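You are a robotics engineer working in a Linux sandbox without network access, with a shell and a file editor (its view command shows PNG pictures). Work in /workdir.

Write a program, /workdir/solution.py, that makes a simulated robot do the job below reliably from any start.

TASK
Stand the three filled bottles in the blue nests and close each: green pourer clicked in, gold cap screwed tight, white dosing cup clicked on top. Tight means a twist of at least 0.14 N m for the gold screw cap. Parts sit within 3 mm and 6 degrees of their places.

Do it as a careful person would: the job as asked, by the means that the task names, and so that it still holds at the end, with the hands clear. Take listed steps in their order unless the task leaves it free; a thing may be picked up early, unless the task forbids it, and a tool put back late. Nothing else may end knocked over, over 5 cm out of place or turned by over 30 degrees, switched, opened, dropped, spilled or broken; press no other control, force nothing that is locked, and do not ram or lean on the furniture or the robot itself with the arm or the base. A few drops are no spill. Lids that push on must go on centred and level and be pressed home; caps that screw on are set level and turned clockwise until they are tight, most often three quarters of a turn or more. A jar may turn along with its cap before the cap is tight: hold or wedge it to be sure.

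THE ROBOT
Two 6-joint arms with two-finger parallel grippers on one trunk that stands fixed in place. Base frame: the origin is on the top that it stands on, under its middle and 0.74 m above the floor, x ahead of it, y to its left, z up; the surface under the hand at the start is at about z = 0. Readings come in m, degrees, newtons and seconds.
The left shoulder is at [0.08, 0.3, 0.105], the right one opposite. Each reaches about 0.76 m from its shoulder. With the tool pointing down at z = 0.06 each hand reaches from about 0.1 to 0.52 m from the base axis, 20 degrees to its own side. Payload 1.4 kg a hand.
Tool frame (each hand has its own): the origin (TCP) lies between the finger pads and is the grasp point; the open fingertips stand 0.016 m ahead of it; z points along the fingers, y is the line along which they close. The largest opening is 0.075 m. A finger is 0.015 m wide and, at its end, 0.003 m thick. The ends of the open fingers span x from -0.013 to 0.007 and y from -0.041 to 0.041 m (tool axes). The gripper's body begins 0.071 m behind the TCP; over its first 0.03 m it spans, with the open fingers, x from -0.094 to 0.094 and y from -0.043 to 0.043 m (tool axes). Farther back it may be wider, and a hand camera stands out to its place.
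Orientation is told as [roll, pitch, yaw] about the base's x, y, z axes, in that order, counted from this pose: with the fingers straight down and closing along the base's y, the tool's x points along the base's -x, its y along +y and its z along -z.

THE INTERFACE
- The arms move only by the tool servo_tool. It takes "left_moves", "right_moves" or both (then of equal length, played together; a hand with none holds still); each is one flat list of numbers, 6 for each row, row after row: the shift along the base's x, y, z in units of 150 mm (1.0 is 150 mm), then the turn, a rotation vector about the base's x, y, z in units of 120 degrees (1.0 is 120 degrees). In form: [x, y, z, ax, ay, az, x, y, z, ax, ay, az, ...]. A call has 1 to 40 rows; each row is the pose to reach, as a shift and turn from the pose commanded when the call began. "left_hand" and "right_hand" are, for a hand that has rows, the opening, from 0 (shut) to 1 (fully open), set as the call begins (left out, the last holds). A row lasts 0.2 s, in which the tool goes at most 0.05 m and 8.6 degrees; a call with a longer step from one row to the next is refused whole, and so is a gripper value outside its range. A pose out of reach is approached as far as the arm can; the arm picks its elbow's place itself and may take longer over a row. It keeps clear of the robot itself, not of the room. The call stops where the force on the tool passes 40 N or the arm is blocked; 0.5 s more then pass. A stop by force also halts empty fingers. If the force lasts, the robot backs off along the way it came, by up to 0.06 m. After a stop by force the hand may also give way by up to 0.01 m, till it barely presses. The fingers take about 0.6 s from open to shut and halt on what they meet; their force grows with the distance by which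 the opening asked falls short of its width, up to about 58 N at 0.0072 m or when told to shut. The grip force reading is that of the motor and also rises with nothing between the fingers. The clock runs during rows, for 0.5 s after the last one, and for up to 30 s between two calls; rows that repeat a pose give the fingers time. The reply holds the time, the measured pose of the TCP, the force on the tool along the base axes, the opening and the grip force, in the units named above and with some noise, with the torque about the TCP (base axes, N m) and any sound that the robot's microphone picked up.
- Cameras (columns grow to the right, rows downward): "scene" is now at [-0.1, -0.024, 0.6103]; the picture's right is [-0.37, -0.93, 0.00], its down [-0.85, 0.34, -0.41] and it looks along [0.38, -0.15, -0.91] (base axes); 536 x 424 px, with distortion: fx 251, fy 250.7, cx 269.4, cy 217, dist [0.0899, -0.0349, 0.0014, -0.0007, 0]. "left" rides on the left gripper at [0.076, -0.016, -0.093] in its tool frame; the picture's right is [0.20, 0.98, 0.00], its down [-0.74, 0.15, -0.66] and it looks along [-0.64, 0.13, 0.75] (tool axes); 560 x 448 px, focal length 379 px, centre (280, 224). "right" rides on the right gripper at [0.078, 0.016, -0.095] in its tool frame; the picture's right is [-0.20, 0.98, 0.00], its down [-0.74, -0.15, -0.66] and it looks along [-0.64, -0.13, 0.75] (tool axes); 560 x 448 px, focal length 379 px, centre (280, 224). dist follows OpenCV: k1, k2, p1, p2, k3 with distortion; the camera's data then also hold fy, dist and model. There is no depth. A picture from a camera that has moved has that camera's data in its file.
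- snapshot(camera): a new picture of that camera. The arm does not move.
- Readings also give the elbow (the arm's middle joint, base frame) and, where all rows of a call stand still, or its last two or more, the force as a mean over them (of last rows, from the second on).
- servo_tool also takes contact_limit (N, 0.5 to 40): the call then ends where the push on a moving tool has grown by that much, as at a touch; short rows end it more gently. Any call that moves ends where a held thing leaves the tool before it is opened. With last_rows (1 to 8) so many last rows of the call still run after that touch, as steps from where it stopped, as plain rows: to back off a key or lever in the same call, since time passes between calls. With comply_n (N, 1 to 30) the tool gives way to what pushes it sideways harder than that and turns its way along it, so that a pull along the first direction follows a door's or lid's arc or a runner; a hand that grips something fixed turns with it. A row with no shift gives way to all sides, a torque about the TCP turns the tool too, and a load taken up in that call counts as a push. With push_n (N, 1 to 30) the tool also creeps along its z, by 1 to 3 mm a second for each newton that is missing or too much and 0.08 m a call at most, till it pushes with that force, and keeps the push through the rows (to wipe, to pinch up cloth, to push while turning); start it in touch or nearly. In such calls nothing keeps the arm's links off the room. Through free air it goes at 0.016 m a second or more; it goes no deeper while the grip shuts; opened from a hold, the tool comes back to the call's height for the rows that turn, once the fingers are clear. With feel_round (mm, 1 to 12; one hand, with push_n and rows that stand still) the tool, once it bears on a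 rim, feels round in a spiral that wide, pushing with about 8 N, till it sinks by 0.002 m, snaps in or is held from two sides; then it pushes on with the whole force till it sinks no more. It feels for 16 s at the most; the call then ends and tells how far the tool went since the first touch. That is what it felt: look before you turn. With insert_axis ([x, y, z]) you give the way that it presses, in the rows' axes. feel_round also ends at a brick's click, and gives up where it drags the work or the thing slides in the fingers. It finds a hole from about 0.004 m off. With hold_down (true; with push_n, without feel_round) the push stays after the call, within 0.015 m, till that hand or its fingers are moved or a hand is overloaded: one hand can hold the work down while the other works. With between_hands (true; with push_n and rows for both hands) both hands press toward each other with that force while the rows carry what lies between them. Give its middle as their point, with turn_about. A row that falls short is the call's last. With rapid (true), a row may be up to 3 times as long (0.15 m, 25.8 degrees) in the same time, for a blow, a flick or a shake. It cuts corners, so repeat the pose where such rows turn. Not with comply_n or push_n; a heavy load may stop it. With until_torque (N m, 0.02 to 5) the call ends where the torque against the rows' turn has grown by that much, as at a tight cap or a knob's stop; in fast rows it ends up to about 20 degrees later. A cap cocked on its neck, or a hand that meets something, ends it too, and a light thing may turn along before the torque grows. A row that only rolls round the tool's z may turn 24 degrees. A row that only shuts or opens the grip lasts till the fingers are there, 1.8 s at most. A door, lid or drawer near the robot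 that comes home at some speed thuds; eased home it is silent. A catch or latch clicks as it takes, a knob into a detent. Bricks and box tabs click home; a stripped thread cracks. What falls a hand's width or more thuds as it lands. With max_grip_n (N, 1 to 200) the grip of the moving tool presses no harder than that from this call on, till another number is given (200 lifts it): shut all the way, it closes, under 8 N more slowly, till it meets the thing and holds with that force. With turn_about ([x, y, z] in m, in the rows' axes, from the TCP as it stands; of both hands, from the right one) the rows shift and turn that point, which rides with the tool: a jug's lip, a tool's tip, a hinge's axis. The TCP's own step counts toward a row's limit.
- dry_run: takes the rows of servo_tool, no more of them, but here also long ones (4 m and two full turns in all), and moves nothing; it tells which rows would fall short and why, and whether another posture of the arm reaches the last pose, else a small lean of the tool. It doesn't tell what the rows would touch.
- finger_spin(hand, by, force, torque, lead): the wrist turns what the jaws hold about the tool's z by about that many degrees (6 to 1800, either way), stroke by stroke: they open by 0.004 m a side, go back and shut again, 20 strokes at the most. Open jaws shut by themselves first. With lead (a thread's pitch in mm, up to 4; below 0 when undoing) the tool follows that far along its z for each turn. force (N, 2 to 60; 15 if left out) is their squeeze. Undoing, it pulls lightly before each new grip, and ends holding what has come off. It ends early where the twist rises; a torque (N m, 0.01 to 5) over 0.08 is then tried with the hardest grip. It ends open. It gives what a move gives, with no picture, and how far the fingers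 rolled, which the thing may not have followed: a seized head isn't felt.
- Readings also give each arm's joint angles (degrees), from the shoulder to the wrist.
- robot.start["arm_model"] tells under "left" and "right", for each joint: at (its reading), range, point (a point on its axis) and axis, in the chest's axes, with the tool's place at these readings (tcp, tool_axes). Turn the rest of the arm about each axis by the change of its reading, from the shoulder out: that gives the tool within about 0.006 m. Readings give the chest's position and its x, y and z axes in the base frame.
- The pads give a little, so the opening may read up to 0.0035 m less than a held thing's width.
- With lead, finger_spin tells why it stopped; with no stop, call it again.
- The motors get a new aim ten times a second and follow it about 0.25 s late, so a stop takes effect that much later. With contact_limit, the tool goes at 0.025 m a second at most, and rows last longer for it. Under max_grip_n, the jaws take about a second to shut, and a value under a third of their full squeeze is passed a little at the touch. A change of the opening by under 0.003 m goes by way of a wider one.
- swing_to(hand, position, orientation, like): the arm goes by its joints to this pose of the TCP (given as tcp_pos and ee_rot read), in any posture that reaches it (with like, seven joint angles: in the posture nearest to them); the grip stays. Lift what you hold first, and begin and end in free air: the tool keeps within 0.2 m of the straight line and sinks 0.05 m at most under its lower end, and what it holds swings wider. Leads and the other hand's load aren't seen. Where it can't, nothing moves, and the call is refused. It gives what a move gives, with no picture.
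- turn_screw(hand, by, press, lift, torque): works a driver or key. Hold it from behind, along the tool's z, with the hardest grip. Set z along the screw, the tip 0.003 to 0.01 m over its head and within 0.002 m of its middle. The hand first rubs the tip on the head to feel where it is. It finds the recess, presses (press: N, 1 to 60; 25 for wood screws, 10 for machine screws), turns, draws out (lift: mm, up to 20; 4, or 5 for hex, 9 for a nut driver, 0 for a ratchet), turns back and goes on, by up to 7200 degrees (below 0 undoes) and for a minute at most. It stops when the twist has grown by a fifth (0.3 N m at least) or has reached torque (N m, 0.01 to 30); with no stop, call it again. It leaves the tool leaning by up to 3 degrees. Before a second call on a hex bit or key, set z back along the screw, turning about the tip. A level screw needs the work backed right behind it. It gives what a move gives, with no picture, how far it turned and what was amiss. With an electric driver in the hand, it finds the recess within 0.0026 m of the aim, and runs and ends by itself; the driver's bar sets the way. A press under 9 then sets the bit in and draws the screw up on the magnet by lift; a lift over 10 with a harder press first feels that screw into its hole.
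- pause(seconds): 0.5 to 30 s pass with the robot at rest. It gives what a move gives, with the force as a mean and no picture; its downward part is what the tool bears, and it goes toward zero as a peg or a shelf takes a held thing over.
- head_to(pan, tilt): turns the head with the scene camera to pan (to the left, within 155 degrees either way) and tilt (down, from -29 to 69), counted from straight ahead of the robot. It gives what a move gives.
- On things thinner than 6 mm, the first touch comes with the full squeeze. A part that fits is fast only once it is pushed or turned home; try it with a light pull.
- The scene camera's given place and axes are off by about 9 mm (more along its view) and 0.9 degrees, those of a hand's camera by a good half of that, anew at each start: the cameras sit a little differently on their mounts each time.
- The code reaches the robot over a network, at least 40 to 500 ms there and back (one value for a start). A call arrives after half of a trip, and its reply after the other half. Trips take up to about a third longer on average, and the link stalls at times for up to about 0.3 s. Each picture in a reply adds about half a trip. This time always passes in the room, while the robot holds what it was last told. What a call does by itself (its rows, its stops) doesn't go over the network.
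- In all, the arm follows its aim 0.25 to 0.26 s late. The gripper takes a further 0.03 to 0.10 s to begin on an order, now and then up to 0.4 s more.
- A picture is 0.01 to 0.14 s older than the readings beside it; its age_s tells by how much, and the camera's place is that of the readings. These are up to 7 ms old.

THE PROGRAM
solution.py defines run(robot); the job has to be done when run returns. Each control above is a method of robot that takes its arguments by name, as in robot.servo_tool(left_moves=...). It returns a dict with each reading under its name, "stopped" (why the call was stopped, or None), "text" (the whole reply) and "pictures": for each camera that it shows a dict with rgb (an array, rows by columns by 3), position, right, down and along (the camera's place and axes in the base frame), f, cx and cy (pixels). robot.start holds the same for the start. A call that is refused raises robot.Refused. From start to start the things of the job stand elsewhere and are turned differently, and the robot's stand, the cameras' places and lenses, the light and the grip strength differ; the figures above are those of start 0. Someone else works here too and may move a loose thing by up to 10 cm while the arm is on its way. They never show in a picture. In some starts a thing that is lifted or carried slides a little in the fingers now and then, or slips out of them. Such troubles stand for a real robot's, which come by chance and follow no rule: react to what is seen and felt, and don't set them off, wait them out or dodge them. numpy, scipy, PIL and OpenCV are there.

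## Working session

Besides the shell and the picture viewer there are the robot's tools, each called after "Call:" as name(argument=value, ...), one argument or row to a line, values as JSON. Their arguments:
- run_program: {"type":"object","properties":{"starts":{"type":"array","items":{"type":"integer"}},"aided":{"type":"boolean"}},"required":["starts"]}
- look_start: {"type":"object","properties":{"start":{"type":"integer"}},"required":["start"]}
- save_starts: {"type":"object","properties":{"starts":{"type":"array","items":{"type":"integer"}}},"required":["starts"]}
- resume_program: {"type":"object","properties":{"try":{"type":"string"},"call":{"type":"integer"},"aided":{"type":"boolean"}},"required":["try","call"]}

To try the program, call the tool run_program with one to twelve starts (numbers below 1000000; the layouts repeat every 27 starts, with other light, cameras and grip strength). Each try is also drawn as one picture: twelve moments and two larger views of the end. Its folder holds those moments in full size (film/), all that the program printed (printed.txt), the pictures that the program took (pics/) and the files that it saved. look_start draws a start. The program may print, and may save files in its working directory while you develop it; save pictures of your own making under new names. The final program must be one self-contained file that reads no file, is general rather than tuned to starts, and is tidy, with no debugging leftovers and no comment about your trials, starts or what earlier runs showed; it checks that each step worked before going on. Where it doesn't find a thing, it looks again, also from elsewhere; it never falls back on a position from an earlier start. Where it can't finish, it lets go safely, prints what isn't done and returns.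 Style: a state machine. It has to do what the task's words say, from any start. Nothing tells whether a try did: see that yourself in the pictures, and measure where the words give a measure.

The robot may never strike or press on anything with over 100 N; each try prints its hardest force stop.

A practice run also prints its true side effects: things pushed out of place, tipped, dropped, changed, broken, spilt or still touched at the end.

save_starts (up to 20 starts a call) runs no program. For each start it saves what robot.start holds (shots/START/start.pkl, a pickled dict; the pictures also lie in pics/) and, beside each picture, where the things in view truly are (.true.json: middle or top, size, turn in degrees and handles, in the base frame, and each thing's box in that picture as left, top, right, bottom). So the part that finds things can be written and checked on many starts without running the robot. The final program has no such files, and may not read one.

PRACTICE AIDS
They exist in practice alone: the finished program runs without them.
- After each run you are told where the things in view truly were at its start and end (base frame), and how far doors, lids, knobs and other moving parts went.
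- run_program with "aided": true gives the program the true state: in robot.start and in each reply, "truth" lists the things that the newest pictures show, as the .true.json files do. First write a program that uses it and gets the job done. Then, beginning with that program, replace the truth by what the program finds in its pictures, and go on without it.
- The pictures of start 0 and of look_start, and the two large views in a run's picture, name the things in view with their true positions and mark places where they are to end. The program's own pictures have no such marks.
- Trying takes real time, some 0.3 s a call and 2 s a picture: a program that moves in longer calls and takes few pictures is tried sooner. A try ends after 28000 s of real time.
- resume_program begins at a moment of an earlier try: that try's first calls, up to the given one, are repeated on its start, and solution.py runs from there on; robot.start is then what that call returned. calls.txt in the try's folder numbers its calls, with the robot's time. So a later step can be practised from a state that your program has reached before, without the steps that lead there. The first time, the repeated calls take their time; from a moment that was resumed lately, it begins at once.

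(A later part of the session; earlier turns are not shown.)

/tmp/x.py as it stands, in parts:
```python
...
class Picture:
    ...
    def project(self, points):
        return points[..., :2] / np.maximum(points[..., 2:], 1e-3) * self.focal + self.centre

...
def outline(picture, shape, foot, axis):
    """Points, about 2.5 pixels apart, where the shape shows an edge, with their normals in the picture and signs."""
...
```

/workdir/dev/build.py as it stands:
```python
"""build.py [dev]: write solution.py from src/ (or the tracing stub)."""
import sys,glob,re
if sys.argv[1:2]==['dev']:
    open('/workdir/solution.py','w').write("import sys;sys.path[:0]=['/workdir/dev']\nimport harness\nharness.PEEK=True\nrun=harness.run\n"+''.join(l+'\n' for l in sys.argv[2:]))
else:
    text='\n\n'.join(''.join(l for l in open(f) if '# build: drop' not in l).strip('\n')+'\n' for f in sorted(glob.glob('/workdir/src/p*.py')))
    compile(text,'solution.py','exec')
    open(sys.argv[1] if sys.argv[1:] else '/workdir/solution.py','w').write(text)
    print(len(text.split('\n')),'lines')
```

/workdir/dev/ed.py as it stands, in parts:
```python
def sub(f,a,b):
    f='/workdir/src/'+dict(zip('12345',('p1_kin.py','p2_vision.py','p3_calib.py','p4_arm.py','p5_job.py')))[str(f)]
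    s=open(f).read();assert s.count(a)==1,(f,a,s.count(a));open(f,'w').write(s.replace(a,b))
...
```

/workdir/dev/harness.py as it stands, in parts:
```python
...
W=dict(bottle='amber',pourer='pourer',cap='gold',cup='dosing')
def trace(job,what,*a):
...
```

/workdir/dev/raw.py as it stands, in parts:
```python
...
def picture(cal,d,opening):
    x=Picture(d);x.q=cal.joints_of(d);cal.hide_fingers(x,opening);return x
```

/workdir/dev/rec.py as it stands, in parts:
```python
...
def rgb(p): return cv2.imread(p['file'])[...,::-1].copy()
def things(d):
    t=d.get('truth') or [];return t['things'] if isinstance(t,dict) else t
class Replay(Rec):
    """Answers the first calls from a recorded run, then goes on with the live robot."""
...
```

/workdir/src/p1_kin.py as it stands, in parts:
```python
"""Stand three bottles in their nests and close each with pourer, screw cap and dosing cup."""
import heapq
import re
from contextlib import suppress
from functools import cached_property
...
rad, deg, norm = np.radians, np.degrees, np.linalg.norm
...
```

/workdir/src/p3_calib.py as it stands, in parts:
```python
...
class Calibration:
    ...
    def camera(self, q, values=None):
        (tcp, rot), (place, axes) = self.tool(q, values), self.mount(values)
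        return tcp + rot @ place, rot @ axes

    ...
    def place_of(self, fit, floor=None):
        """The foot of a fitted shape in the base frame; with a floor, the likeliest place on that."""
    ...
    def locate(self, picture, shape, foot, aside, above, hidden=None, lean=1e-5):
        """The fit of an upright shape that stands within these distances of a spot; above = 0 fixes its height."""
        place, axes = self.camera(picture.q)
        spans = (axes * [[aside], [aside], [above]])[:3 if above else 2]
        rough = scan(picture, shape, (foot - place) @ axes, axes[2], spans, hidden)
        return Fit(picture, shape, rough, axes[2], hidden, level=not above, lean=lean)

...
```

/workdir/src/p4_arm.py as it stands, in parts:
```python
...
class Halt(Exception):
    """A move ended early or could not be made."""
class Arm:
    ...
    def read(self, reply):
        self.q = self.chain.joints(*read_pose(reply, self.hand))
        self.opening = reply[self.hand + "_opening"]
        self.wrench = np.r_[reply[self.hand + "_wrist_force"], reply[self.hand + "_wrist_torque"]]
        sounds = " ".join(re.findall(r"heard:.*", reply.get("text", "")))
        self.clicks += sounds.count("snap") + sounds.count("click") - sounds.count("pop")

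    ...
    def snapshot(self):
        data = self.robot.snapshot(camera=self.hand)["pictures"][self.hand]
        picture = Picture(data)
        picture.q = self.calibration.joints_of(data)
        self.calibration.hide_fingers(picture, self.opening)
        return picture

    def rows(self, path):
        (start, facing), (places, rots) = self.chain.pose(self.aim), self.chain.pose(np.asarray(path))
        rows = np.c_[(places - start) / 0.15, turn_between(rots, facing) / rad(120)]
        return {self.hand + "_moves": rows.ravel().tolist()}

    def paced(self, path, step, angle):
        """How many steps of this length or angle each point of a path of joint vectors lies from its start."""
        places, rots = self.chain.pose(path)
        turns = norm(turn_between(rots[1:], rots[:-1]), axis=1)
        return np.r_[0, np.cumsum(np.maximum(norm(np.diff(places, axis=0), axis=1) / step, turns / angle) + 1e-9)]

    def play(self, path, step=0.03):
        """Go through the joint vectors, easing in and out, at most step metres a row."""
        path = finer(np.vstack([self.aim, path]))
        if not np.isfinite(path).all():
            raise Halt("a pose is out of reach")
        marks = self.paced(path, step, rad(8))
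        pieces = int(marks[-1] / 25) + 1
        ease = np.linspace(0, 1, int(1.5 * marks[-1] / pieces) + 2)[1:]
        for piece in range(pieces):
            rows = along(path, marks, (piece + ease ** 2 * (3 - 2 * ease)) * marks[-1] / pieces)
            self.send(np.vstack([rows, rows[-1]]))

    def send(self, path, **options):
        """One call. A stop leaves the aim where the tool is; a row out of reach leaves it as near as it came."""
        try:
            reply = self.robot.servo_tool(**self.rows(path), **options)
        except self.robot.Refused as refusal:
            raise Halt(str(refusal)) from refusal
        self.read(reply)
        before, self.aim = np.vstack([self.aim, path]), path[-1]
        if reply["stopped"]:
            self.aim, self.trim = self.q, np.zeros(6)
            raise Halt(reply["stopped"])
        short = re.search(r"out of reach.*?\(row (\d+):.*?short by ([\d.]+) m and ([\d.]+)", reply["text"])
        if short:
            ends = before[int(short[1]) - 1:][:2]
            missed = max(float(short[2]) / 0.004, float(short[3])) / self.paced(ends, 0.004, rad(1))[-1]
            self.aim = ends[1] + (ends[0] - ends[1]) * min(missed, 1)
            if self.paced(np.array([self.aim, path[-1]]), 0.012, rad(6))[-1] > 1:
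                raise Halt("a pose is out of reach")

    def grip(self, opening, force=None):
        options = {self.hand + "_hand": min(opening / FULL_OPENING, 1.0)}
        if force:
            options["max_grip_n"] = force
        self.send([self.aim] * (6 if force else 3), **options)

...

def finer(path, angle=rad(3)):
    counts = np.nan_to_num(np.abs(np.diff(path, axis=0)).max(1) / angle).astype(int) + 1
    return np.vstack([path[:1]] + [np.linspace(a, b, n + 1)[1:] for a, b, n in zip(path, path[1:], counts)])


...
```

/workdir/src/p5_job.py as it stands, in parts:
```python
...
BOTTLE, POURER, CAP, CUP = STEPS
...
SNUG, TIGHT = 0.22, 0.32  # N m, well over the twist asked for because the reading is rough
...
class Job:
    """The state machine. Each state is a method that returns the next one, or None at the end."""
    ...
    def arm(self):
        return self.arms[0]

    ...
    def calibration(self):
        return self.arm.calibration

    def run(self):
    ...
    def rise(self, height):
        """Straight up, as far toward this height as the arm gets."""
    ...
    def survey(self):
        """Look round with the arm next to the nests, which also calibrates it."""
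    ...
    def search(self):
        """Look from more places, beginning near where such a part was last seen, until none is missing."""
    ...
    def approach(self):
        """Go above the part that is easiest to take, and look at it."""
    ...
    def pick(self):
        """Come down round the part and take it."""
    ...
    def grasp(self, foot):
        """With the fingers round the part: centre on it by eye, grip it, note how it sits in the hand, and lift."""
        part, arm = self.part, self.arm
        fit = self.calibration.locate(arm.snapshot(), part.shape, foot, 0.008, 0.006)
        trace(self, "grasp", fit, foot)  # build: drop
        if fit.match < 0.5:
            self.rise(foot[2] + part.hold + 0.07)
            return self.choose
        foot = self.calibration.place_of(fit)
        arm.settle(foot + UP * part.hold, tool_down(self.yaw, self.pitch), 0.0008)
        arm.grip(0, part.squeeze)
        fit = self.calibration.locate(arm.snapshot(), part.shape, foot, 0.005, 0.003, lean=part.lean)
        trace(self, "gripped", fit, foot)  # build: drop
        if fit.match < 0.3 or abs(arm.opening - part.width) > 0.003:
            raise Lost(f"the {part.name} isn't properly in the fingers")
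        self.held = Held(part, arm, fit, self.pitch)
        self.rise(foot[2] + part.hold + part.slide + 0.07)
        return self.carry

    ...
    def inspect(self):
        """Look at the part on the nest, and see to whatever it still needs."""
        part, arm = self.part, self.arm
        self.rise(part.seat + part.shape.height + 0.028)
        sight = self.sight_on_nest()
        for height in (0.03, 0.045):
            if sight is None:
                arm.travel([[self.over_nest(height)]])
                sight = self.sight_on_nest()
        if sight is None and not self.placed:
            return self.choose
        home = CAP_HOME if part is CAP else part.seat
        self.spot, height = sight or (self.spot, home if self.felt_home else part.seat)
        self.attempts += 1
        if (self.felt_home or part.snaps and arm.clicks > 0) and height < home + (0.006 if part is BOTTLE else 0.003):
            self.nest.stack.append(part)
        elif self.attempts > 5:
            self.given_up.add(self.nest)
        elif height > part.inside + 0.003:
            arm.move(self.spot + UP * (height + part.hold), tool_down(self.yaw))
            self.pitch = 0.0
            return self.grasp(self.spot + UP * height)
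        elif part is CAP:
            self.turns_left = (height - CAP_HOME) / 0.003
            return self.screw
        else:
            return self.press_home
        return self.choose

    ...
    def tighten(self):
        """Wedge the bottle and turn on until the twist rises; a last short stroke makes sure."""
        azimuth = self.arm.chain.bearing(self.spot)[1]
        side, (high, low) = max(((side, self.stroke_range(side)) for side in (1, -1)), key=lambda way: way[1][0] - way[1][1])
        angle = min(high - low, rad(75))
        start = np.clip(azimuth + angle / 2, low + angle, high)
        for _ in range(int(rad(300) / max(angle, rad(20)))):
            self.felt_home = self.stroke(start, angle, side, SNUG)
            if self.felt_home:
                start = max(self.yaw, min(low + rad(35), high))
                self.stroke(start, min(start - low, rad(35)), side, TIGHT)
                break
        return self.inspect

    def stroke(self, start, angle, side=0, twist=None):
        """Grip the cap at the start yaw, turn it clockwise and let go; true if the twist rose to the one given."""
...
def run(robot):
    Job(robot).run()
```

View /workdir/dev/m2.png

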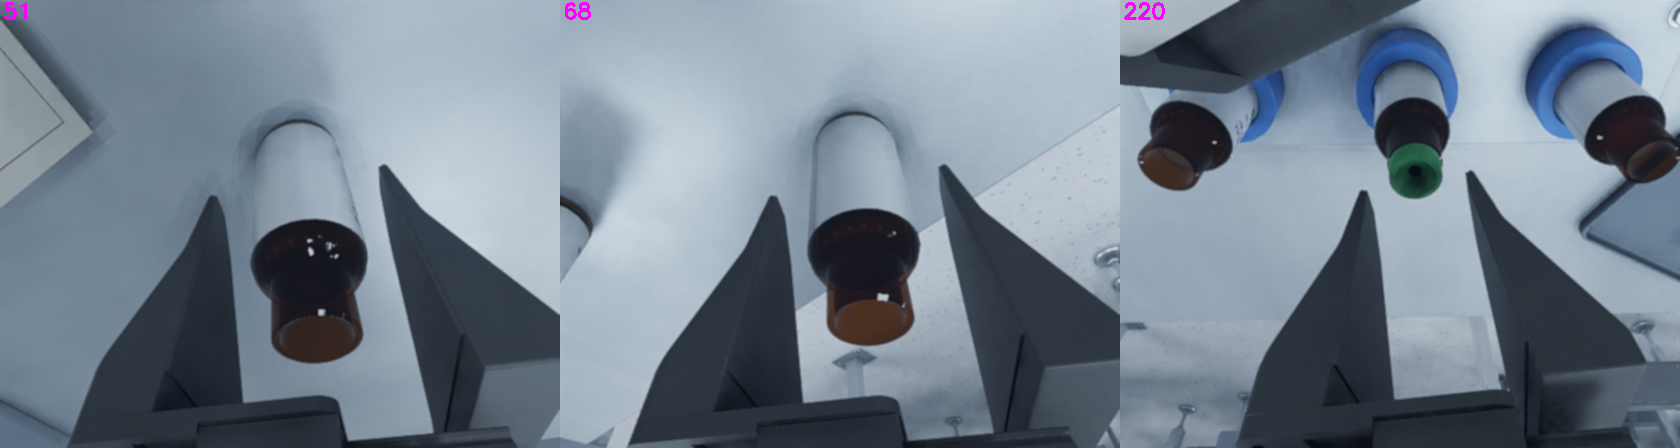

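```bash
cd /workdir/dev; cat rec.py; cat v7.py | head -40; ls
```

```text
"""Practice-only recorder: wraps the robot, logs calls and replies (pictures stay in pics/)."""
import pickle,copy,json,glob,os,cv2,numpy as np
def strip(d):
    d=dict(d);d['pictures']={c:{k:v for k,v in p.items() if k!='rgb'} for c,p in d.get('pictures',{}).items()};return d
class Rec:
    def __init__(s,robot): s._r=robot;s.start=robot.start;s.Refused=robot.Refused;s.log=[('start',{},strip(robot.start))]
    def __getattr__(s,n):
        def f(**kw):
            try: d=getattr(s._r,n)(**kw)
            except s.Refused as e: s.log.append((n,kw,dict(refused=str(e),pictures={})));raise
            s.log.append((n,kw,strip(d)));return d
        return f
    def dump(s): pickle.dump(s.log,open('rec.pkl','wb'))
def load(run):
    run='/workdir/runs/'+os.path.basename(run.rstrip('/'));L=pickle.load(open(run+'/rec.pkl','rb'))
    F={c:iter(sorted(glob.glob(f'{run}/pics/*_{c}.png'),key=lambda f:int(os.path.basename(f).split('_')[0]))) for c in('left','right','scene')}
    for n,kw,d in L:
        for c,p in d['pictures'].items(): p['file']=next(F[c],None)
    return L
def rgb(p): return cv2.imread(p['file'])[...,::-1].copy()
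def things(d):
    t=d.get('truth') or [];return t['things'] if isinstance(t,dict) else t
class Replay(Rec):
    """Answers the first calls from a recorded run, then goes on with the live robot."""
    def __init__(s,robot,run,upto):
        s._r=robot;s.Refused=robot.Refused;s.old=load(run)[:upto+1];s.log=[s.old[0]];s.start=s.full(s.old[0][2]);s.worst=0
    def full(s,d):
        d=dict(d);d['pictures']={c:dict(p,rgb=rgb(p)) for c,p in d['pictures'].items()};return d
    def __getattr__(s,n):
        live=Rec.__getattr__(s,n)
        def f(**kw):
            if len(s.log)>=len(s.old):return live(**kw)
            m,k,d=s.old[len(s.log)];assert m==n,(len(s.log),m,n)
            for key in kw:
                if key.endswith('moves') and (len(kw[key])!=len(k[key]) or np.abs(np.array(kw[key])-k[key]).max()>.01):print('replay differs at',len(s.log))
            s.log.append((m,k,d))
            if 'refused' in d:raise s.Refused(d['refused'])
            return s.full(d)
        return f
import sys,time,pickle;sys.path[:0]=['/workdir/src']
from p3_calib import *
from rec import *
from multiprocessing import Pool
np.set_printoptions(precision=2,suppress=True,linewidth=170)
WORD=dict(bottle='amber',pourer='pourer',cap='gold',cup='dosing')
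RUNS=['018_start15','018_start25']+[f'019_start{i}' for i in(1,3,5,8,16,20,22,26)]
def prep(run):
    L=load(run);S=[d for n,kw,d in L if n=='snapshot'][:-1];h=list(S[0]['pictures'])[0];cal=Calibration(Chain(h),h,L[0][2]);P=[]
    for d in S:
        p=d['pictures'][h];p['rgb']=rgb(p);x=Picture(p);x.q=cal.joints_of(p);P.append(x)
    cal.learn_mount(P,.075)
    for x in P: cal.hide_fingers(x,.075)
    T={tuple(t['centre']):k for n,kw,d in L for t in things(d) for k,w in WORD.items() if w in t['name']}
    return cal,P,T
def one(run):
    cal,P,T=prep(run);t0=time.time();th=map_out(cal,P);r=cal.adjust(th);o=f'{run} t={time.time()-t0:.0f} n={len(r)} res {np.percentile(r,[50,90,100])} off {deg(cal.values[1:13])} {cal.values[13:]*1e3}\n  '
    dz={k:[] for k in SHAPES}
    for t in sorted(th,key=lambda t:t.kind):
        c=[np.array(x[:2]) for x,k in T.items() if k==t.kind];e=min((t.foot[:2]-x for x in c),key=norm) if c else t.foot[:2]
        o+=f'{t.kind[:3]}{len(t.fits)}({e[0]*1e3:.0f},{e[1]*1e3:.0f},{t.foot[2]*1e3:.0f}) '
        for f in t.fits:
            pl,ax=cal.camera(f.picture.q);dz[t.kind].append((norm(f.middle)/norm(t.foot+UP*t.shape.middle-pl)-1)*100)
    return o+'\n   depth% '+' '.join(f'{k} {np.median(v):.1f}+-{np.std(v):.1f}' for k,v in dz.items())
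if __name__=='__main__':
    for o in Pool(2).map(one,sys.argv[1:] or RUNS):print(o)
__pycache__
build.py
c1.py
c2.pkl
c2.py
c3.py
c4.py
calls.py
d1.py
d2.py
e1.py
e10.py
e11.py
e2.py
e3.py
e4.py
e5.py
e6.py
e7.py
e8.py
e9.py
ed.py
ev_021_start3.pkl
f1.py
faults.py
g1.py
g2.py
g3.py
g4.py
g5.py
gd.py
gd2.py
gd3.py
gd4.py
gv.npy
harness.py
k0.py
k1.py
lib0.py
lib1.py
m0.png
m1.png
m2.png
mont.py
moved.py
o1.py
o2.py
o3.py
o4.py
o5.py
o6.py
pics.py
pl.py
raw.py
reachmap.py
rec.py
replay.py
s0.png
sheet.py
sol_027.py
sol_030.py
src_021
src_027
src_030
summ.py
t1.py
t2.pkl
t2.py
t3.py
t53.py
th0.pkl
top.py
tr.sh
v1.py
v2.py
v3.py
v4.py
v5.pkl
v5.py
v6.py
v7.py
v7_after.txt
v7_before.txt
v8.py
vis0.py
x55.py
```

```bash
cd /workdir/dev; cat > upto.py <<'E'
"""job_at(run, call): the Job object as it stood after that call of a recorded run (offline replay)."""
import sys;sys.path[:0]=['/workdir/dev','/workdir/src']
import p5_job as J
from p5_job import *
from rec import *
np.set_printoptions(precision=2,suppress=True,linewidth=170)
class End(BaseException):pass
class Dead:
    class Refused(Exception):pass
    def __getattr__(s,n):
        def f(**k):raise End
        return f
def job_at(run,call,tr=lambda *a:None):
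    J.trace=tr;R=Replay(Dead(),run,call);job=Job(R)
    try:job.run()
    except End:pass
    return job,R
def draw(fits,name='m2.png',k=2):
    T=[]
    for f in fits:
        im=cv2.resize(f.picture.rgb[...,::-1].copy(),None,fx=k,fy=k)
        for p in f.picture.project(outline(f.picture,f.shape,f.foot,f.axis)[0]):cv2.circle(im,tuple(int(x*k) for x in p),1,(0,255,255),-1)
        c=(f.picture.project(f.middle)*k).astype(int);x=int(np.clip(c[0]-250,0,im.shape[1]-500));y=int(np.clip(c[1]-350,0,im.shape[0]-600));T.append(im[y:y+600,x:x+500])
    cv2.imwrite(name,np.hstack(T))
E
cat > x116.py <<'E'
from upto import *
ev=[]
job,R=job_at('036_start116',51,lambda j,w,*a:ev.append((w,a)))
f,foot=[a for w,a in ev if w=='grasp'][-1];c=job.calibration;p=f.picture
print(f.match,c.place_of(f)*1e3,foot*1e3,job.target.foot*1e3,deg(c.values[:13]),c.values[13:]*1e3)
F=[f]
for aside,above,lean in((.008,.006,rad(1)),(.008,.012,1e-5),(.012,.015,rad(1))):
    g=c.locate(p,BOTTLE.shape,foot,aside,above,lean=lean);F.append(g);print(aside,above,g.match,c.place_of(g)*1e3,deg(c.camera(p.q)[1]@g.axis))
draw(F[:3])
E
OMP_NUM_THREADS=1 python x116.py
```

```text
0.43781094527363185 [  22.12 -507.36    2.03] [  21.04 -505.92    0.  ] [  21.16 -505.95    0.15] [ 0.   -0.2  -0.25  0.26 -2.   -0.61  0.1  -0.05  0.07 -1.16 -0.75 -0.07  0.45] [ 6.72 -6.79 -2.47 -0.73]
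0.008 0.006 0.9803921568627451 [  22.55 -505.96    2.76] [ 1.04  1.25 57.27]
0.008 0.012 0.43781094527363185 [  22.12 -507.36    2.03] [-0.   0.  57.3]
0.012 0.015 0.9803921568627451 [  22.55 -505.96    2.76] [ 1.04  1.25 57.27]
```

View /workdir/dev/m2.png

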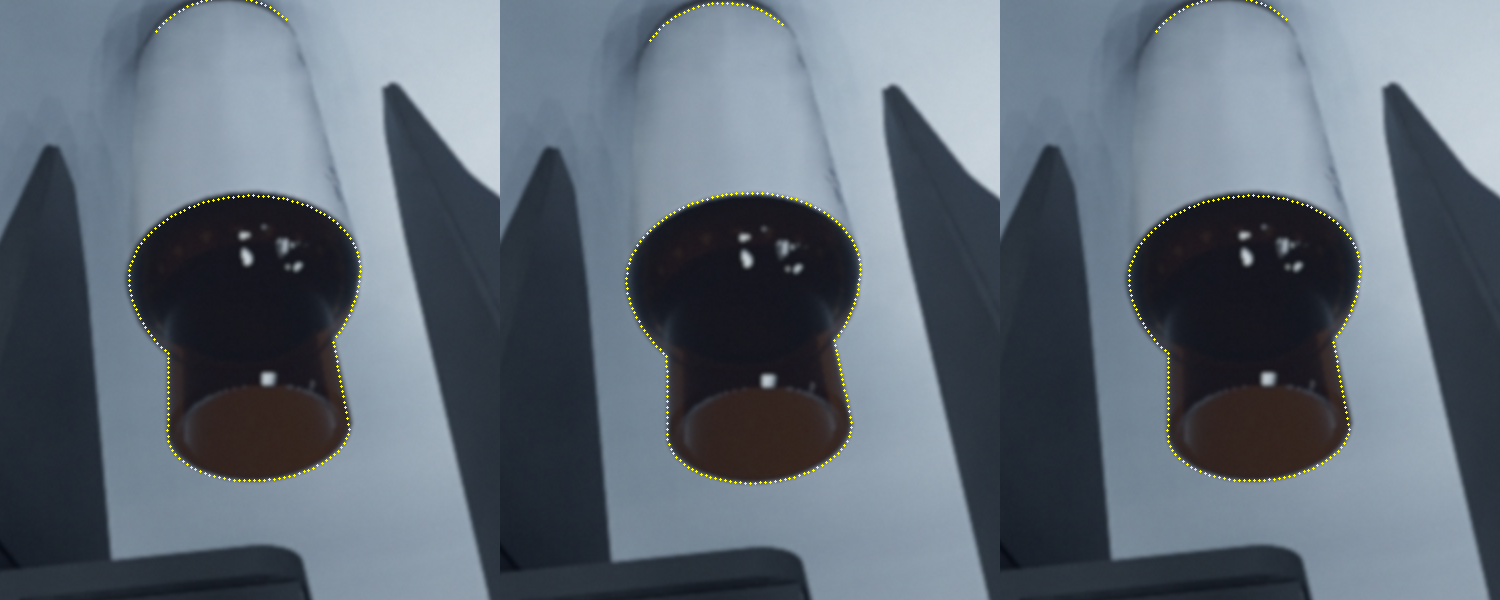

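```bash
cd /workdir; python - <<'E'
import re
f='src/p5_job.py';s=open(f).read()
a="fit = self.calibration.locate(arm.snapshot(), part.shape, foot, 0.008, 0.006)"
assert a in s
open(f,'w').write(s.replace(a,a[:-1]+", lean=part.lean)"))
E
grep -n "dosing\|grasp\|gripped\|align\|lower\|wiggled\|pressed" runs/036_start117/trace.txt | awk -F: '$1>334' | cut -d: -f2- | cut -c1-190 | head -48
```

```text
 652  1091 == pick dosing cup tcp[ 157.5 -530.5   89.5] bottle0 pourer0 cap0 cup4
 654  1094   grasp m0.92 s1.00 moved [ 0.1  0.2 -1.4] in tool [-0.2  0.5 23.7] op 0.059 yaw 0 pitch 0 r 0.250
 657  1099   gripped m0.96 s0.76 moved [-1.  -0.2 -0.1] in tool [-0.3 -0.5 21.6] op 0.0335 yaw 0 pitch 0 r 0.250
 658  1102 == carry dosing cup tcp[ 157.6 -531.5   90.7] bottle0 pourer0 cap0 cup3
 662  1110 == insert dosing cup tcp[ 191.9 -298.2  146. ] bottle0 pourer0 cap0 cup3
 663  1110   align m0.85 err [-2.4  0.9  8.7] held [-0.6 -0.5 21.8] ax[ 0. -0.] yaw -15 r 0.132 z 124.2 T[dosing [0.191, -0.299, 0.139] yaw-134 tilt1 z0.126]
 667  1114   align m0.89 err [-0.8 -0.6  0.8] held [-0.6 -0.5 21.8] ax[ 0. -0.] yaw -16 r 0.134 z 115.9 T[dosing [0.193, -0.298, 0.131] yaw-134 tilt1 z0.118]
 672  1120   align m0.89 err [ 1.5  0.5 -0.9] held [-0.6 -0.5 21.8] ax[ 0. -0.] yaw -15 r 0.136 z 114.4 T[dosing [0.195, -0.3, 0.129] yaw-134 tilt1 z0.116]
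 677  1125   align m0.87 err [ 0.8 -0.2  0.7] held [-0.6 -0.5 21.8] ax[ 0. -0.] yaw -15 r 0.135 z 116.0 T[dosing [0.194, -0.299, 0.131] yaw-134 tilt1 z0.117]
 682  1132   lower 109.0 foot 112.3 off[1.9 0.3] F[ 1.6 -0.4  7.1] snaps 0
 684  1138   wiggled 109.0 foot 112.1 off[4.2 0.4] F[0.1 0.3 5.8] snaps 0
 686  1144   wiggled 109.0 foot 112.2 off[5.  0.8] F[0.3 1.1 4.1] snaps 0
 688  1146   align m0.92 err [-2.3 -1.7  6.7] held [-0.6 -0.6 21.8] ax[ 0. -0.] yaw -16 r 0.132 z 122.2 T[dosing [0.191, -0.297, 0.137] yaw-134 tilt1 z0.124]
 693  1151   align m0.93 err [ 0.8  1.1 -0.1] held [-0.6 -0.6 21.8] ax[ 0. -0.] yaw -15 r 0.135 z 114.9 T[dosing [0.194, -0.301, 0.13] yaw-134 tilt1 z0.117]
 698  1156   align m0.93 err [-0.3 -0.4  0.6] held [-0.6 -0.6 21.8] ax[ 0. -0.] yaw -16 r 0.134 z 115.9 T[dosing [0.194, -0.299, 0.131] yaw-134 tilt1 z0.117]
 699  1159   lower 109.0 foot 112.2 off[ 1.2 -0.4] F[0.9 0.7 3.5] snaps 0
 701  1165   wiggled 109.0 foot 112.0 off[ 1.6 -0.2] F[0.3 0.1 4.1] snaps 0
 703  1171   wiggled 109.0 foot 112.0 off[ 1.1 -0.3] F[-0.1  1.4  3.4] snaps 0
 705  1172   align m0.94 err [ 0.2 -1.   8.3] held [-0.6 -0.6 21.8] ax[ 0. -0.] yaw -15 r 0.133 z 123.4 T[dosing [0.192, -0.299, 0.138] yaw-134 tilt1 z0.125]
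 710  1178   align m0.92 err [ 0.9  0.5 -0.1] held [-0.6 -0.6 21.8] ax[ 0. -0.] yaw -15 r 0.134 z 114.7 T[dosing [0.193, -0.3, 0.13] yaw-134 tilt1 z0.116]
 714  1182   align m0.95 err [0.4 0.  0. ] held [-0.6 -0.6 21.8] ax[ 0. -0.] yaw -15 r 0.133 z 115.2 T[dosing [0.193, -0.3, 0.13] yaw-134 tilt1 z0.117]
 715  1184   lower 109.0 foot 112.2 off[-0.1 -0.2] F[0.8 0.  4.5] snaps 0
 717  1190   wiggled 109.0 foot 112.2 off[0.5 1.1] F[-0.3  1.   3.3] snaps 0
 719  1196   wiggled 109.0 foot 112.2 off[0.9 1.2] F[-0.7  1.8  1.8] snaps 0
 721  1198   align m0.95 err [-2.5 -2.   9.3] held [ 1.  -0.7 22.1] ax[ 0. -0.] yaw -16 r 0.136 z 124.6 T[dosing [0.193, -0.298, 0.14] yaw-128 tilt1 z0.126]
 726  1204   align m0.89 err [-0.7  0.5  0. ] held [ 1.  -0.7 22.1] ax[ 0. -0.] yaw -15 r 0.137 z 114.9 T[dosing [0.195, -0.3, 0.13] yaw-128 tilt1 z0.117]
 730  1208   align m0.90 err [ 0.2  0.2 -0.8] held [ 1.  -0.7 22.1] ax[ 0. -0.] yaw -15 r 0.138 z 114.4 T[dosing [0.195, -0.3, 0.13] yaw-128 tilt1 z0.117]
 731  1210   lower 109.0 foot 110.9 off[0.4 0.1] F[ 0.3 -1.2  0.9] snaps 0
 732  1211   lower 104.5 foot 105.1 off[0.4 0.6] F[0.3 0.2 0.8] snaps 0
 733  1213   lower 100.0 foot 101.1 off[0.3 0.7] F[ 0.6 -0.1  0.3] snaps 0
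 734  1214   lower 95.5 foot 96.1 off[-0.1  0.5] F[ 0.3  0.4 -0.2] snaps 0
 735  1216   lower 91.0 foot 92.1 off[-0.  0.] F[-1.1 -0.3  0.2] snaps 0
 736  1217   lower 88.5 foot 89.6 off[0.  0.1] F[0.1 0.9 0.8] snaps 0
 737  1219   pressed 15.0 foot 87.0 off[-3.   0.4] F[ 0.8 -0.5 13.4] snaps 1
 738  1220   pressed 0.0 foot 87.6 off[-1.3  0.5] F[-2.7 -0.6  0.9] snaps 1
 739  1222 == inspect dosing cup tcp[ 196.8 -297.9  109.2] bottle0 pourer0 cap0 cup3
 741  1224   mounted m0.80 [ 0.   0.1 90.3] own [ 0.9 -0.4 89. ] T[dosing [0.195, -0.299, 0.103] yaw-128 tilt0 z0.09]
 741  1224 == choose dosing cup tcp[ 197.9 -298.1  140.8] bottle0 pourer0 cap0 cup3
 741  1224 == approach dosing cup tcp[ 197.9 -298.1  140.8] bottle0 pourer0 cap0 cup3
 747  1233 == pick dosing cup tcp[  65.6 -463.4   88. ] bottle0 pourer0 cap0 cup3
 749  1236   grasp m0.87 s1.00 moved [-0.5  0.8 -0.2] in tool [-0.7 -0.1 23. ] op 0.0592 yaw -0 pitch 0 r 0.163
 755  1245   gripped m0.96 s0.76 moved [-1.2 -0.1  0.3] in tool [ 1.1 -1.1 20.5] op 0.0325 yaw -0 pitch 0 r 0.165
 756  1248 == carry dosing cup tcp[  67.6 -466.9   93.1] bottle0 pourer0 cap0 cup2
 759  1256 == insert dosing cup tcp[ 194.8 -198.2  146. ] bottle0 pourer0 cap0 cup2
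 760  1256   align m0.96 err [-0.9 -0.9  9.6] held [ 1.3 -0.5 20.7] ax[-0.3 -0.1] yaw -15 r 0.169 z 125.3 T[dosing [0.193, -0.2, 0.14] yaw-82 tilt1 z0.127]
 763  1259   align m0.95 err [-0.5 -0.6  0.5] held [ 1.4 -0.5 20.8] ax[-0.3 -0.1] yaw -14 r 0.170 z 115.8 T[dosing [0.193, -0.2, 0.131] yaw-81 tilt1 z0.117]
 765  1261   align m0.94 err [-0.2  0.  -0.8] held [ 1.4 -0.5 20.7] ax[-0.3 -0.1] yaw -14 r 0.170 z 114.7 T[dosing [0.194, -0.2, 0.13] yaw-81 tilt1 z0.116]
 766  1263   lower 109.0 foot 108.8 off[-0.9  0.3] F[-0.2  0.3  1.2] snaps 0
```

```bash
cd /workdir; cat > dev/slides.py <<'E'
import glob,re,sys,numpy as np
N={};runs=0
for d in sorted(sum((glob.glob(f'/workdir/runs/{a}*') for a in sys.argv[1:]),[])):
    try:L=open(d+'/trace.txt').read().split('\n')
    except OSError:continue
    runs+=1;g=None
    for l in L:
        m=re.search(r'== pick (\w+)',l)
        if m:k=m[1];g=None
        m=re.search(r'gripped .* in tool \[(.*?)\]',l)
        if m:g=np.array(m[1].split(),float);N[k]=N.get(k,0)+1;call=l.split()[0]
        m=re.search(r'align .* held \[(.*?)\]',l)
        if m and g is not None:
            h=np.array(m[1].split(),float)
            if np.abs(h-g).max()>2.9:print(d.split('/')[-1],k,call,l.split()[0],(h-g).round(1))
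            g=h
print(runs,N)
E
python dev/slides.py 027 028 029 031 032 036; cat runs/030_start41/printed.txt
```

```text
027_start0 dosing 709 715 [-0.2 -0.6  3.5]
027_start15 bottle 627 685 [-3.2 -0.9  0.1]
027_start2 dosing 711 717 [-0.9 -0.1  7.8]
027_start2 dosing 761 767 [-1.3  0.7  4.8]
027_start5 bottle 55 61 [-0.2  1.1 17.4]
027_start5 bottle 128 133 [-0.2  0.2 29.2]
027_start5 screw 263 268 [ 0.7  0.4 -3.5]
029_start13 bottle 135 141 [0.3 0.8 5.2]
029_start13 screw 414 419 [ 0.9 -0.6  3. ]
029_start42 bottle 174 181 [-3.5 -0.3  0. ]
032_start53 bottle 146 157 [ 21.    2.2 -12.5]
032_start53 bottle 146 160 [-19.6  -2.   11.6]
032_start53 bottle 146 165 [-6.9 -0.8  4.4]
032_start55 bottle 127 132 [-2.1  3.7  0.3]
032_start57 bottle 94 100 [-0.1  1.3  4. ]
032_start70 bottle 97 104 [-1.1  0.4 20.9]
032_start70 bottle 133 139 [-3.3  2.3  0.1]
036_start109 bottle 122 129 [-0.6  3.4  0.1]
036_start109 dosing 597 603 [-2.4 -0.1  4.9]
036_start116 dosing 732 742 [-3.1 -0.9  3. ]
38 {'bottle': 117, 'pourer': 114, 'screw': 114, 'dosing': 114}
pick: stopped in row 11 (right hand): the held thing left the tool; the commanded pose is now the measured one
All three bottles stand closed in their nests.
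```

```bash
cd /workdir; cat dev/faults.py; grep -n "left the tool" -B6 -A6 runs/030_start41/calls.txt | cut -c1-220 | head -40; sed -n 1,5p runs/030_start41/calls.txt | cut -c1-200
```

```text
"""Fault injection for the rarely used paths; the kind of fault goes by the layout."""
import os,harness,p5_job as J
from p5_job import *
N=[0]
def once(key,n=1,seen={}):
    seen[key]=seen.get(key,0)+1;return seen[key]<=n
def say(*a):print(*a,file=harness.LOG,flush=True)
def neck(mm):
    rise=Job.rise
    def f(self,h):
        if self.held and self.part is BOTTLE and once(('neck',id(self.target))):
            say('!! slide injected',mm);tcp,rot=self.arm.pose;self.arm.grip(.05);self.arm.move(tcp+UP*mm.pop(0)*1e-3,rot);self.arm.grip(0,30)
        rise(self,h)
    Job.rise=f
def never_in():
    lower=Job.lower
    def f(self,spot):
        if once(('in',self.part.kind),2):return False
        return lower(self,spot)
    Job.lower=f;J.PECKS=PECKS[:2]
    f.__defaults__=None
def pop():
    lower=Job.lower
    def f(self,spot):
        if self.part is CAP and once('pop'):say('!! pop injected');self.arm.clicks=-1
        return lower(self,spot)
    Job.lower=f
def on_rim():
    lower=Job.lower;press=Job.press
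    def f(self,spot):
        if self.part is not BOTTLE and once(('rim',self.part.kind)):
            say('!! let go early');self.arm.move(*self.held.pose(spot+UP*(self.part.entry-.001),self.yaw),step=.004);N[0]=1;return True
        return lower(self,spot)
    def g(self,pose,forces):
        if N[0]:N[0]=0;return
        press(self,pose,forces)
    Job.lower=f;Job.press=g
def halts():
    send=Arm.send;rng=np.random.default_rng(1)
    def f(self,path,**o):
        N[0]+=1
        if N[0]>35 and not o and len(path)>4 and rng.random()<.05:
            send(self,path[:len(path)//2]);self.aim,self.trim=self.q,np.zeros(6);raise Halt('injected stop')
        send(self,path,**o)
    Arm.send=f
def give_up():
    carry=Job.insert
    def f(self):
        if self.part is POURER:raise Halt('injected')
        return carry(self)
    f.__name__='insert';Job.insert=f;J.MOST_MISHAPS=2
run0=harness.run
def run(robot):
    import re
    n=int(re.findall(r'start(\d+)',os.getcwd()+' start-1'.replace('-1','0'))[0]);say('cwd',os.getcwd())
    key=round(float(robot.start['right_tcp_pos'][0])*1e4)
    kind=PLAN.get(n) or PLAN.get('any')
    exec(kind);run0(robot)
PLAN={}
1 4.3 s servo_tool
2 6.4 s servo_tool
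3 7.9 s servo_tool
4 10.6 s servo_tool
5 14.7 s servo_tool
```

```bash
cd /workdir; cat > dev/drops.py <<'E'
"""Practice: let small parts go during the lift, and see how they land."""
import harness,p5_job as J
from p5_job import *
from rec import things
def go(robot):
    job=Job(robot);job.survey();rise=Job.rise
    for part in (POURER,CAP,CUP):
        for h in (.015,.035,.06):
            job.part=part;job.held=None
            if job.approach()!=job.pick:continue
            def f(self,z):
                tcp,rot=self.arm.pose
                if not self.held:return rise(self,z)
                rise(self,tcp[2]+h);self.arm.grip(part.width+.005);self.held=None;rise(self,.1)
            Job.rise=f;job.pick();Job.rise=rise
            d=robot.snapshot(camera=job.arm.hand)
            t=min((t for t in things(d) if harness.W[part.kind] in t['name']),key=lambda t:norm(np.array(t['centre'])-job.source),default=None)
            print(part.kind,h,t and (np.round((t['centre']-job.source)*1e3),t['tilt']))
J.run=go
run=harness.run
E
cat > solution.py <<'E'
import sys;sys.path[:0]=['/workdir/dev']
from drops import run
E
```

```text
(no output)
```

Call:
run_program(
  starts=[110,115],
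  aided=true,
)

```text
start 110: the program ran to its end; ended at 272 s after 183 calls; force stops 0; side effects: none; picture: runs/037_start110/film.png
truly, at the start (base frame, m): filled amber bottle middle [0.204, 0.061, 0.047], turned -53.0 degrees; filled amber bottle middle [0.268, 0.142, 0.047], turned -97.0 degrees; filled amber bottle middle [0.118, -0.03, 0.047], turned -58.0 degrees; green pourer middle [0.038, -0.507, 0.013], turned -161.0 degrees; gold screw cap middle [0.101, -0.486, 0.016], turned -161.0 degrees; white dosing cup middle [0.164, -0.465, 0.017], turned -161.0 degrees; green pourer middle [0.059, -0.57, 0.013], turned -161.0 degrees; gold screw cap middle [0.122, -0.549, 0.016], turned -161.0 degrees; white dosing cup middle [0.185, -0.528, 0.017], turned -161.0 degrees; green pourer middle [0.08, -0.632, 0.013], turned -161.0 degrees; gold screw cap middle [0.143, -0.611, 0.016], turned -161.0 degrees; white dosing cup middle [0.205, -0.591, 0.017], turned -161.0 degrees; leaflet middle [0.487, -0.145, 0.133], turned -93.0 degrees; grey closure tray middle [0.122, -0.549, 0.006], turned -71.0 degrees
truly, at the end (base frame, m): filled amber bottle middle [0.204, 0.061, 0.047], turned -53.0 degrees; filled amber bottle middle [0.268, 0.142, 0.047], turned -97.0 degrees; filled amber bottle middle [0.118, -0.03, 0.047], turned -58.0 degrees; green pourer middle [0.037, -0.507, 0.013], turned -161.0 degrees; gold screw cap middle [0.1, -0.485, 0.016], turned -161.0 degrees; green pourer middle [0.058, -0.57, 0.013], turned -162.0 degrees; gold screw cap middle [0.121, -0.548, 0.016], turned -161.0 degrees; white dosing cup middle [0.183, -0.527, 0.017], turned -161.0 degrees; green pourer middle [0.079, -0.63, 0.013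], turned -162.0 degrees; gold screw cap middle [0.173, -0.576, 0.016], turned 79.0 degrees; white dosing cup middle [0.205, -0.591, 0.017], turned -161.0 degrees; grey closure tray middle [0.122, -0.549, 0.006], turned -71.0 degrees
pourer 0.015 (array([-3.,  2.,  9.]), 0)
pourer 0.035 (array([-5.,  2.,  9.]), 0)
pourer 0.06 (array([-4.,  4.,  9.]), 0)
cap 0.015 (array([-5.,  3., 12.]), 0)
cap 0.035 (array([-4.,  2., 12.]), 0)
cap 0.06 (array([27., 37., 12.]), 180)
cup 0.015 (array([-4.,  3., 13.]), 0)
cup 0.035 (array([-4.,  2., 13.]), 0)
cup 0.06 (array([-3.,  1., 13.]), 0)

start 115: the program ran to its end; ended at 235 s after 176 calls; force stops 0; side effects: none; picture: runs/037_start115/film.png
truly, at the start (base frame, m): filled amber bottle middle [0.204, 0.066, 0.047], turned -55.0 degrees; filled amber bottle middle [0.273, 0.065, 0.047], turned -122.0 degrees; filled amber bottle middle [0.135, -0.02, 0.047], turned -77.0 degrees; green pourer middle [0.098, -0.499, 0.013], turned -174.0 degrees; gold screw cap middle [0.163, -0.491, 0.016], turned -174.0 degrees; white dosing cup middle [0.229, -0.484, 0.017], turned -174.0 degrees; green pourer middle [0.105, -0.564, 0.013], turned -174.0 degrees; gold screw cap middle [0.171, -0.557, 0.016], turned -174.0 degrees; white dosing cup middle [0.236, -0.55, 0.017], turned -174.0 degrees; green pourer middle [0.112, -0.63, 0.013], turned -174.0 degrees; gold screw cap middle [0.178, -0.623, 0.016], turned -174.0 degrees; white dosing cup middle [0.243, -0.616, 0.017], turned -174.0 degrees; grey closure tray middle [0.171, -0.557, 0.006], turned -84.0 degrees
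truly, at the end (base frame, m): filled amber bottle middle [0.204, 0.066, 0.047], turned -55.0 degrees; filled amber bottle middle [0.273, 0.065, 0.047], turned -122.0 degrees; filled amber bottle middle [0.135, -0.02, 0.047], turned -77.0 degrees; green pourer middle [0.098, -0.498, 0.013], turned -174.0 degrees; gold screw cap middle [0.164, -0.491, 0.016], turned -173.0 degrees; white dosing cup middle [0.228, -0.485, 0.017], turned -178.0 degrees; green pourer middle [0.104, -0.565, 0.013], turned -174.0 degrees; gold screw cap middle [0.17, -0.555, 0.016], turned -173.0 degrees; white dosing cup middle [0.24, -0.546, 0.017], turned -172.0 degrees; green pourer middle [0.111, -0.629, 0.013], turned -174.0 degrees; gold screw cap middle [0.252, -0.578, 0.018], turned 142.0 degrees; white dosing cup middle [0.275, -0.615, 0.022], turned -10.0 degrees; grey closure tray middle [0.171, -0.557, 0.006], turned -84.0 degrees
pourer 0.015 (array([ 9., -1.,  9.]), 0)
pourer 0.035 (array([ 9., -2.,  9.]), 0)
pourer 0.06 (array([ 7., -0.,  9.]), 0)
cap 0.015 (array([10., -2., 12.]), 0)
cap 0.035 (array([ 8.,  0., 12.]), 0)
cap 0.06 (array([ 0., 66., 12.]), 0)
cup 0.015 (array([ 8., -4., 13.]), 0)
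cup 0.035 (array([11., -3., 13.]), 0)
cup 0.06 (array([41., -1., 18.]), 158)
```

```bash
cd /workdir; python dev/summ.py 027 029 032 035 036 | grep -o "C[^ ]*T[^ ]*" | sed 's/^[^T]*T/T/' | sort | uniq -c; cat dev/ed.py; grep -n "ValueError\|LinAlg" src/*.py
```

```text
     18 Ts
    112 TsTs
      2 TsTs[rec]
      2 TsTs[search]
      1 Tss
def sub(f,a,b):
    f='/workdir/src/'+dict(zip('12345',('p1_kin.py','p2_vision.py','p3_calib.py','p4_arm.py','p5_job.py')))[str(f)]
    s=open(f).read();assert s.count(a)==1,(f,a,s.count(a));open(f,'w').write(s.replace(a,b))
def swap(f,start,end,new):
    f='/workdir/src/'+dict(zip('12345',('p1_kin.py','p2_vision.py','p3_calib.py','p4_arm.py','p5_job.py')))[str(f)]
    s=open(f).read();assert s.count(start)==1,(start,s.count(start));a=s.index(start);b=s.index(end,a+1);open(f,'w').write(s[:a]+new+s[b:])
src/p5_job.py:130:            except (Halt, Lost, np.linalg.LinAlgError) as trouble:
```

```bash
cd /workdir/dev; python - <<'E'
from ed import *
sub(5,"except (Halt, Lost, np.linalg.LinAlgError) as trouble:","except (Halt, Lost, ValueError) as trouble:")
sub(5,'''            if self.felt_home:
                start = max(self.yaw, min(low + rad(35), high))
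                self.stroke(start, min(start - low, rad(35)), side, TIGHT)
                break
''','''            last = max(self.yaw, min(low + rad(35), high))
            if self.felt_home and self.stroke(last, min(last - low, rad(35)), side, TIGHT):
                break
''')
sub(5,'''            self.nest.stack.append(part)
        elif''','''            self.nest.stack.append(part)
            if part.snaps and arm.clicks <= 0:
                print(f"A {part.name} is pressed down to its height, but no click was heard.")
        elif''')
sub(4,'''        path = finer(np.vstack([self.aim, path]))
        if not np.isfinite(path).all():
            raise Halt("a pose is out of reach")
        marks = self.paced(path, step, rad(8))''','''        path = finer(np.vstack([self.aim, checked(path)]))
        marks = self.paced(path, step, rad(8))''')
sub(4,"reply = self.robot.servo_tool(**self.rows(path), **options)","reply = self.robot.servo_tool(**self.rows(checked(path)), **options)")
sub(4,'''def finer(path, angle=rad(3)):''','''def checked(path):
    if not np.isfinite(path).all():
        raise Halt("a pose is out of reach")
    return path


def finer(path, angle=rad(3)):''')
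sub(1,'''"""Stand three bottles in their nests and close each with pourer, screw cap and dosing cup."""''','''"""Stand three bottles in their nests and close each with pourer, screw cap and dosing cup.

The arm next to the nests does the job. It maps the bench with its hand camera and calibrates itself on the same
pictures. Each part is then taken, lined up with its place by eye, put in, and checked by sight, sound and twist."""''')
E
cd ..; python dev/build.py dev/final_check.py; python -m pyflakes dev/final_check.py 2>&1 | head; awk 'length>135{print FILENAME": "FNR": "length}' dev/final_check.py; python - <<'E'
import ast,re,collections
s=open('/workdir/dev/final_check.py').read();t=ast.parse(s)
names=set()
for n in ast.walk(t):
    if isinstance(n,(ast.FunctionDef,ast.ClassDef)):names.add(n.name)
    if isinstance(n,ast.Name) and isinstance(n.ctx,ast.Store):names.add(n.id)
    if isinstance(n,ast.Attribute) and isinstance(n.ctx,ast.Store):names.add(n.attr)
    if isinstance(n,ast.arg):names.add(n.arg)
    if isinstance(n,ast.alias):names.add((n.asname or n.name))
print([n for n in names if len(re.findall(r'\b'+n+r'\b',s))<2])
# locals stored but never loaded
for f in ast.walk(t):
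    if isinstance(f,ast.FunctionDef):
        st={n.id for n in ast.walk(f) if isinstance(n,ast.Name) and isinstance(n.ctx,ast.Store)}|{a.arg for a in f.args.args}
        ld={n.id for n in ast.walk(f) if isinstance(n,ast.Name) and isinstance(n.ctx,ast.Load)}
        if st-ld-{'_','self'}:print(f.name,st-ld-{'_','self'})
st={n.attr for n in ast.walk(t) if isinstance(n,ast.Attribute) and isinstance(n.ctx,ast.Store)};ld={n.attr for n in ast.walk(t) if isinstance(n,ast.Attribute) and isinstance(n.ctx,ast.Load)};print(st-ld)
print(collections.Counter(len(l)//10*10 for l in s.split('\n') if len(l)>=110))
E
```

```text
1554 lines
python3.13: No module named pyflakes
['CUP', 'POURER']
set()
Counter({110: 63, 120: 25, 130: 9})
```

```bash
cd /workdir; python dev/build.py dev
```

```text
(no output)
```

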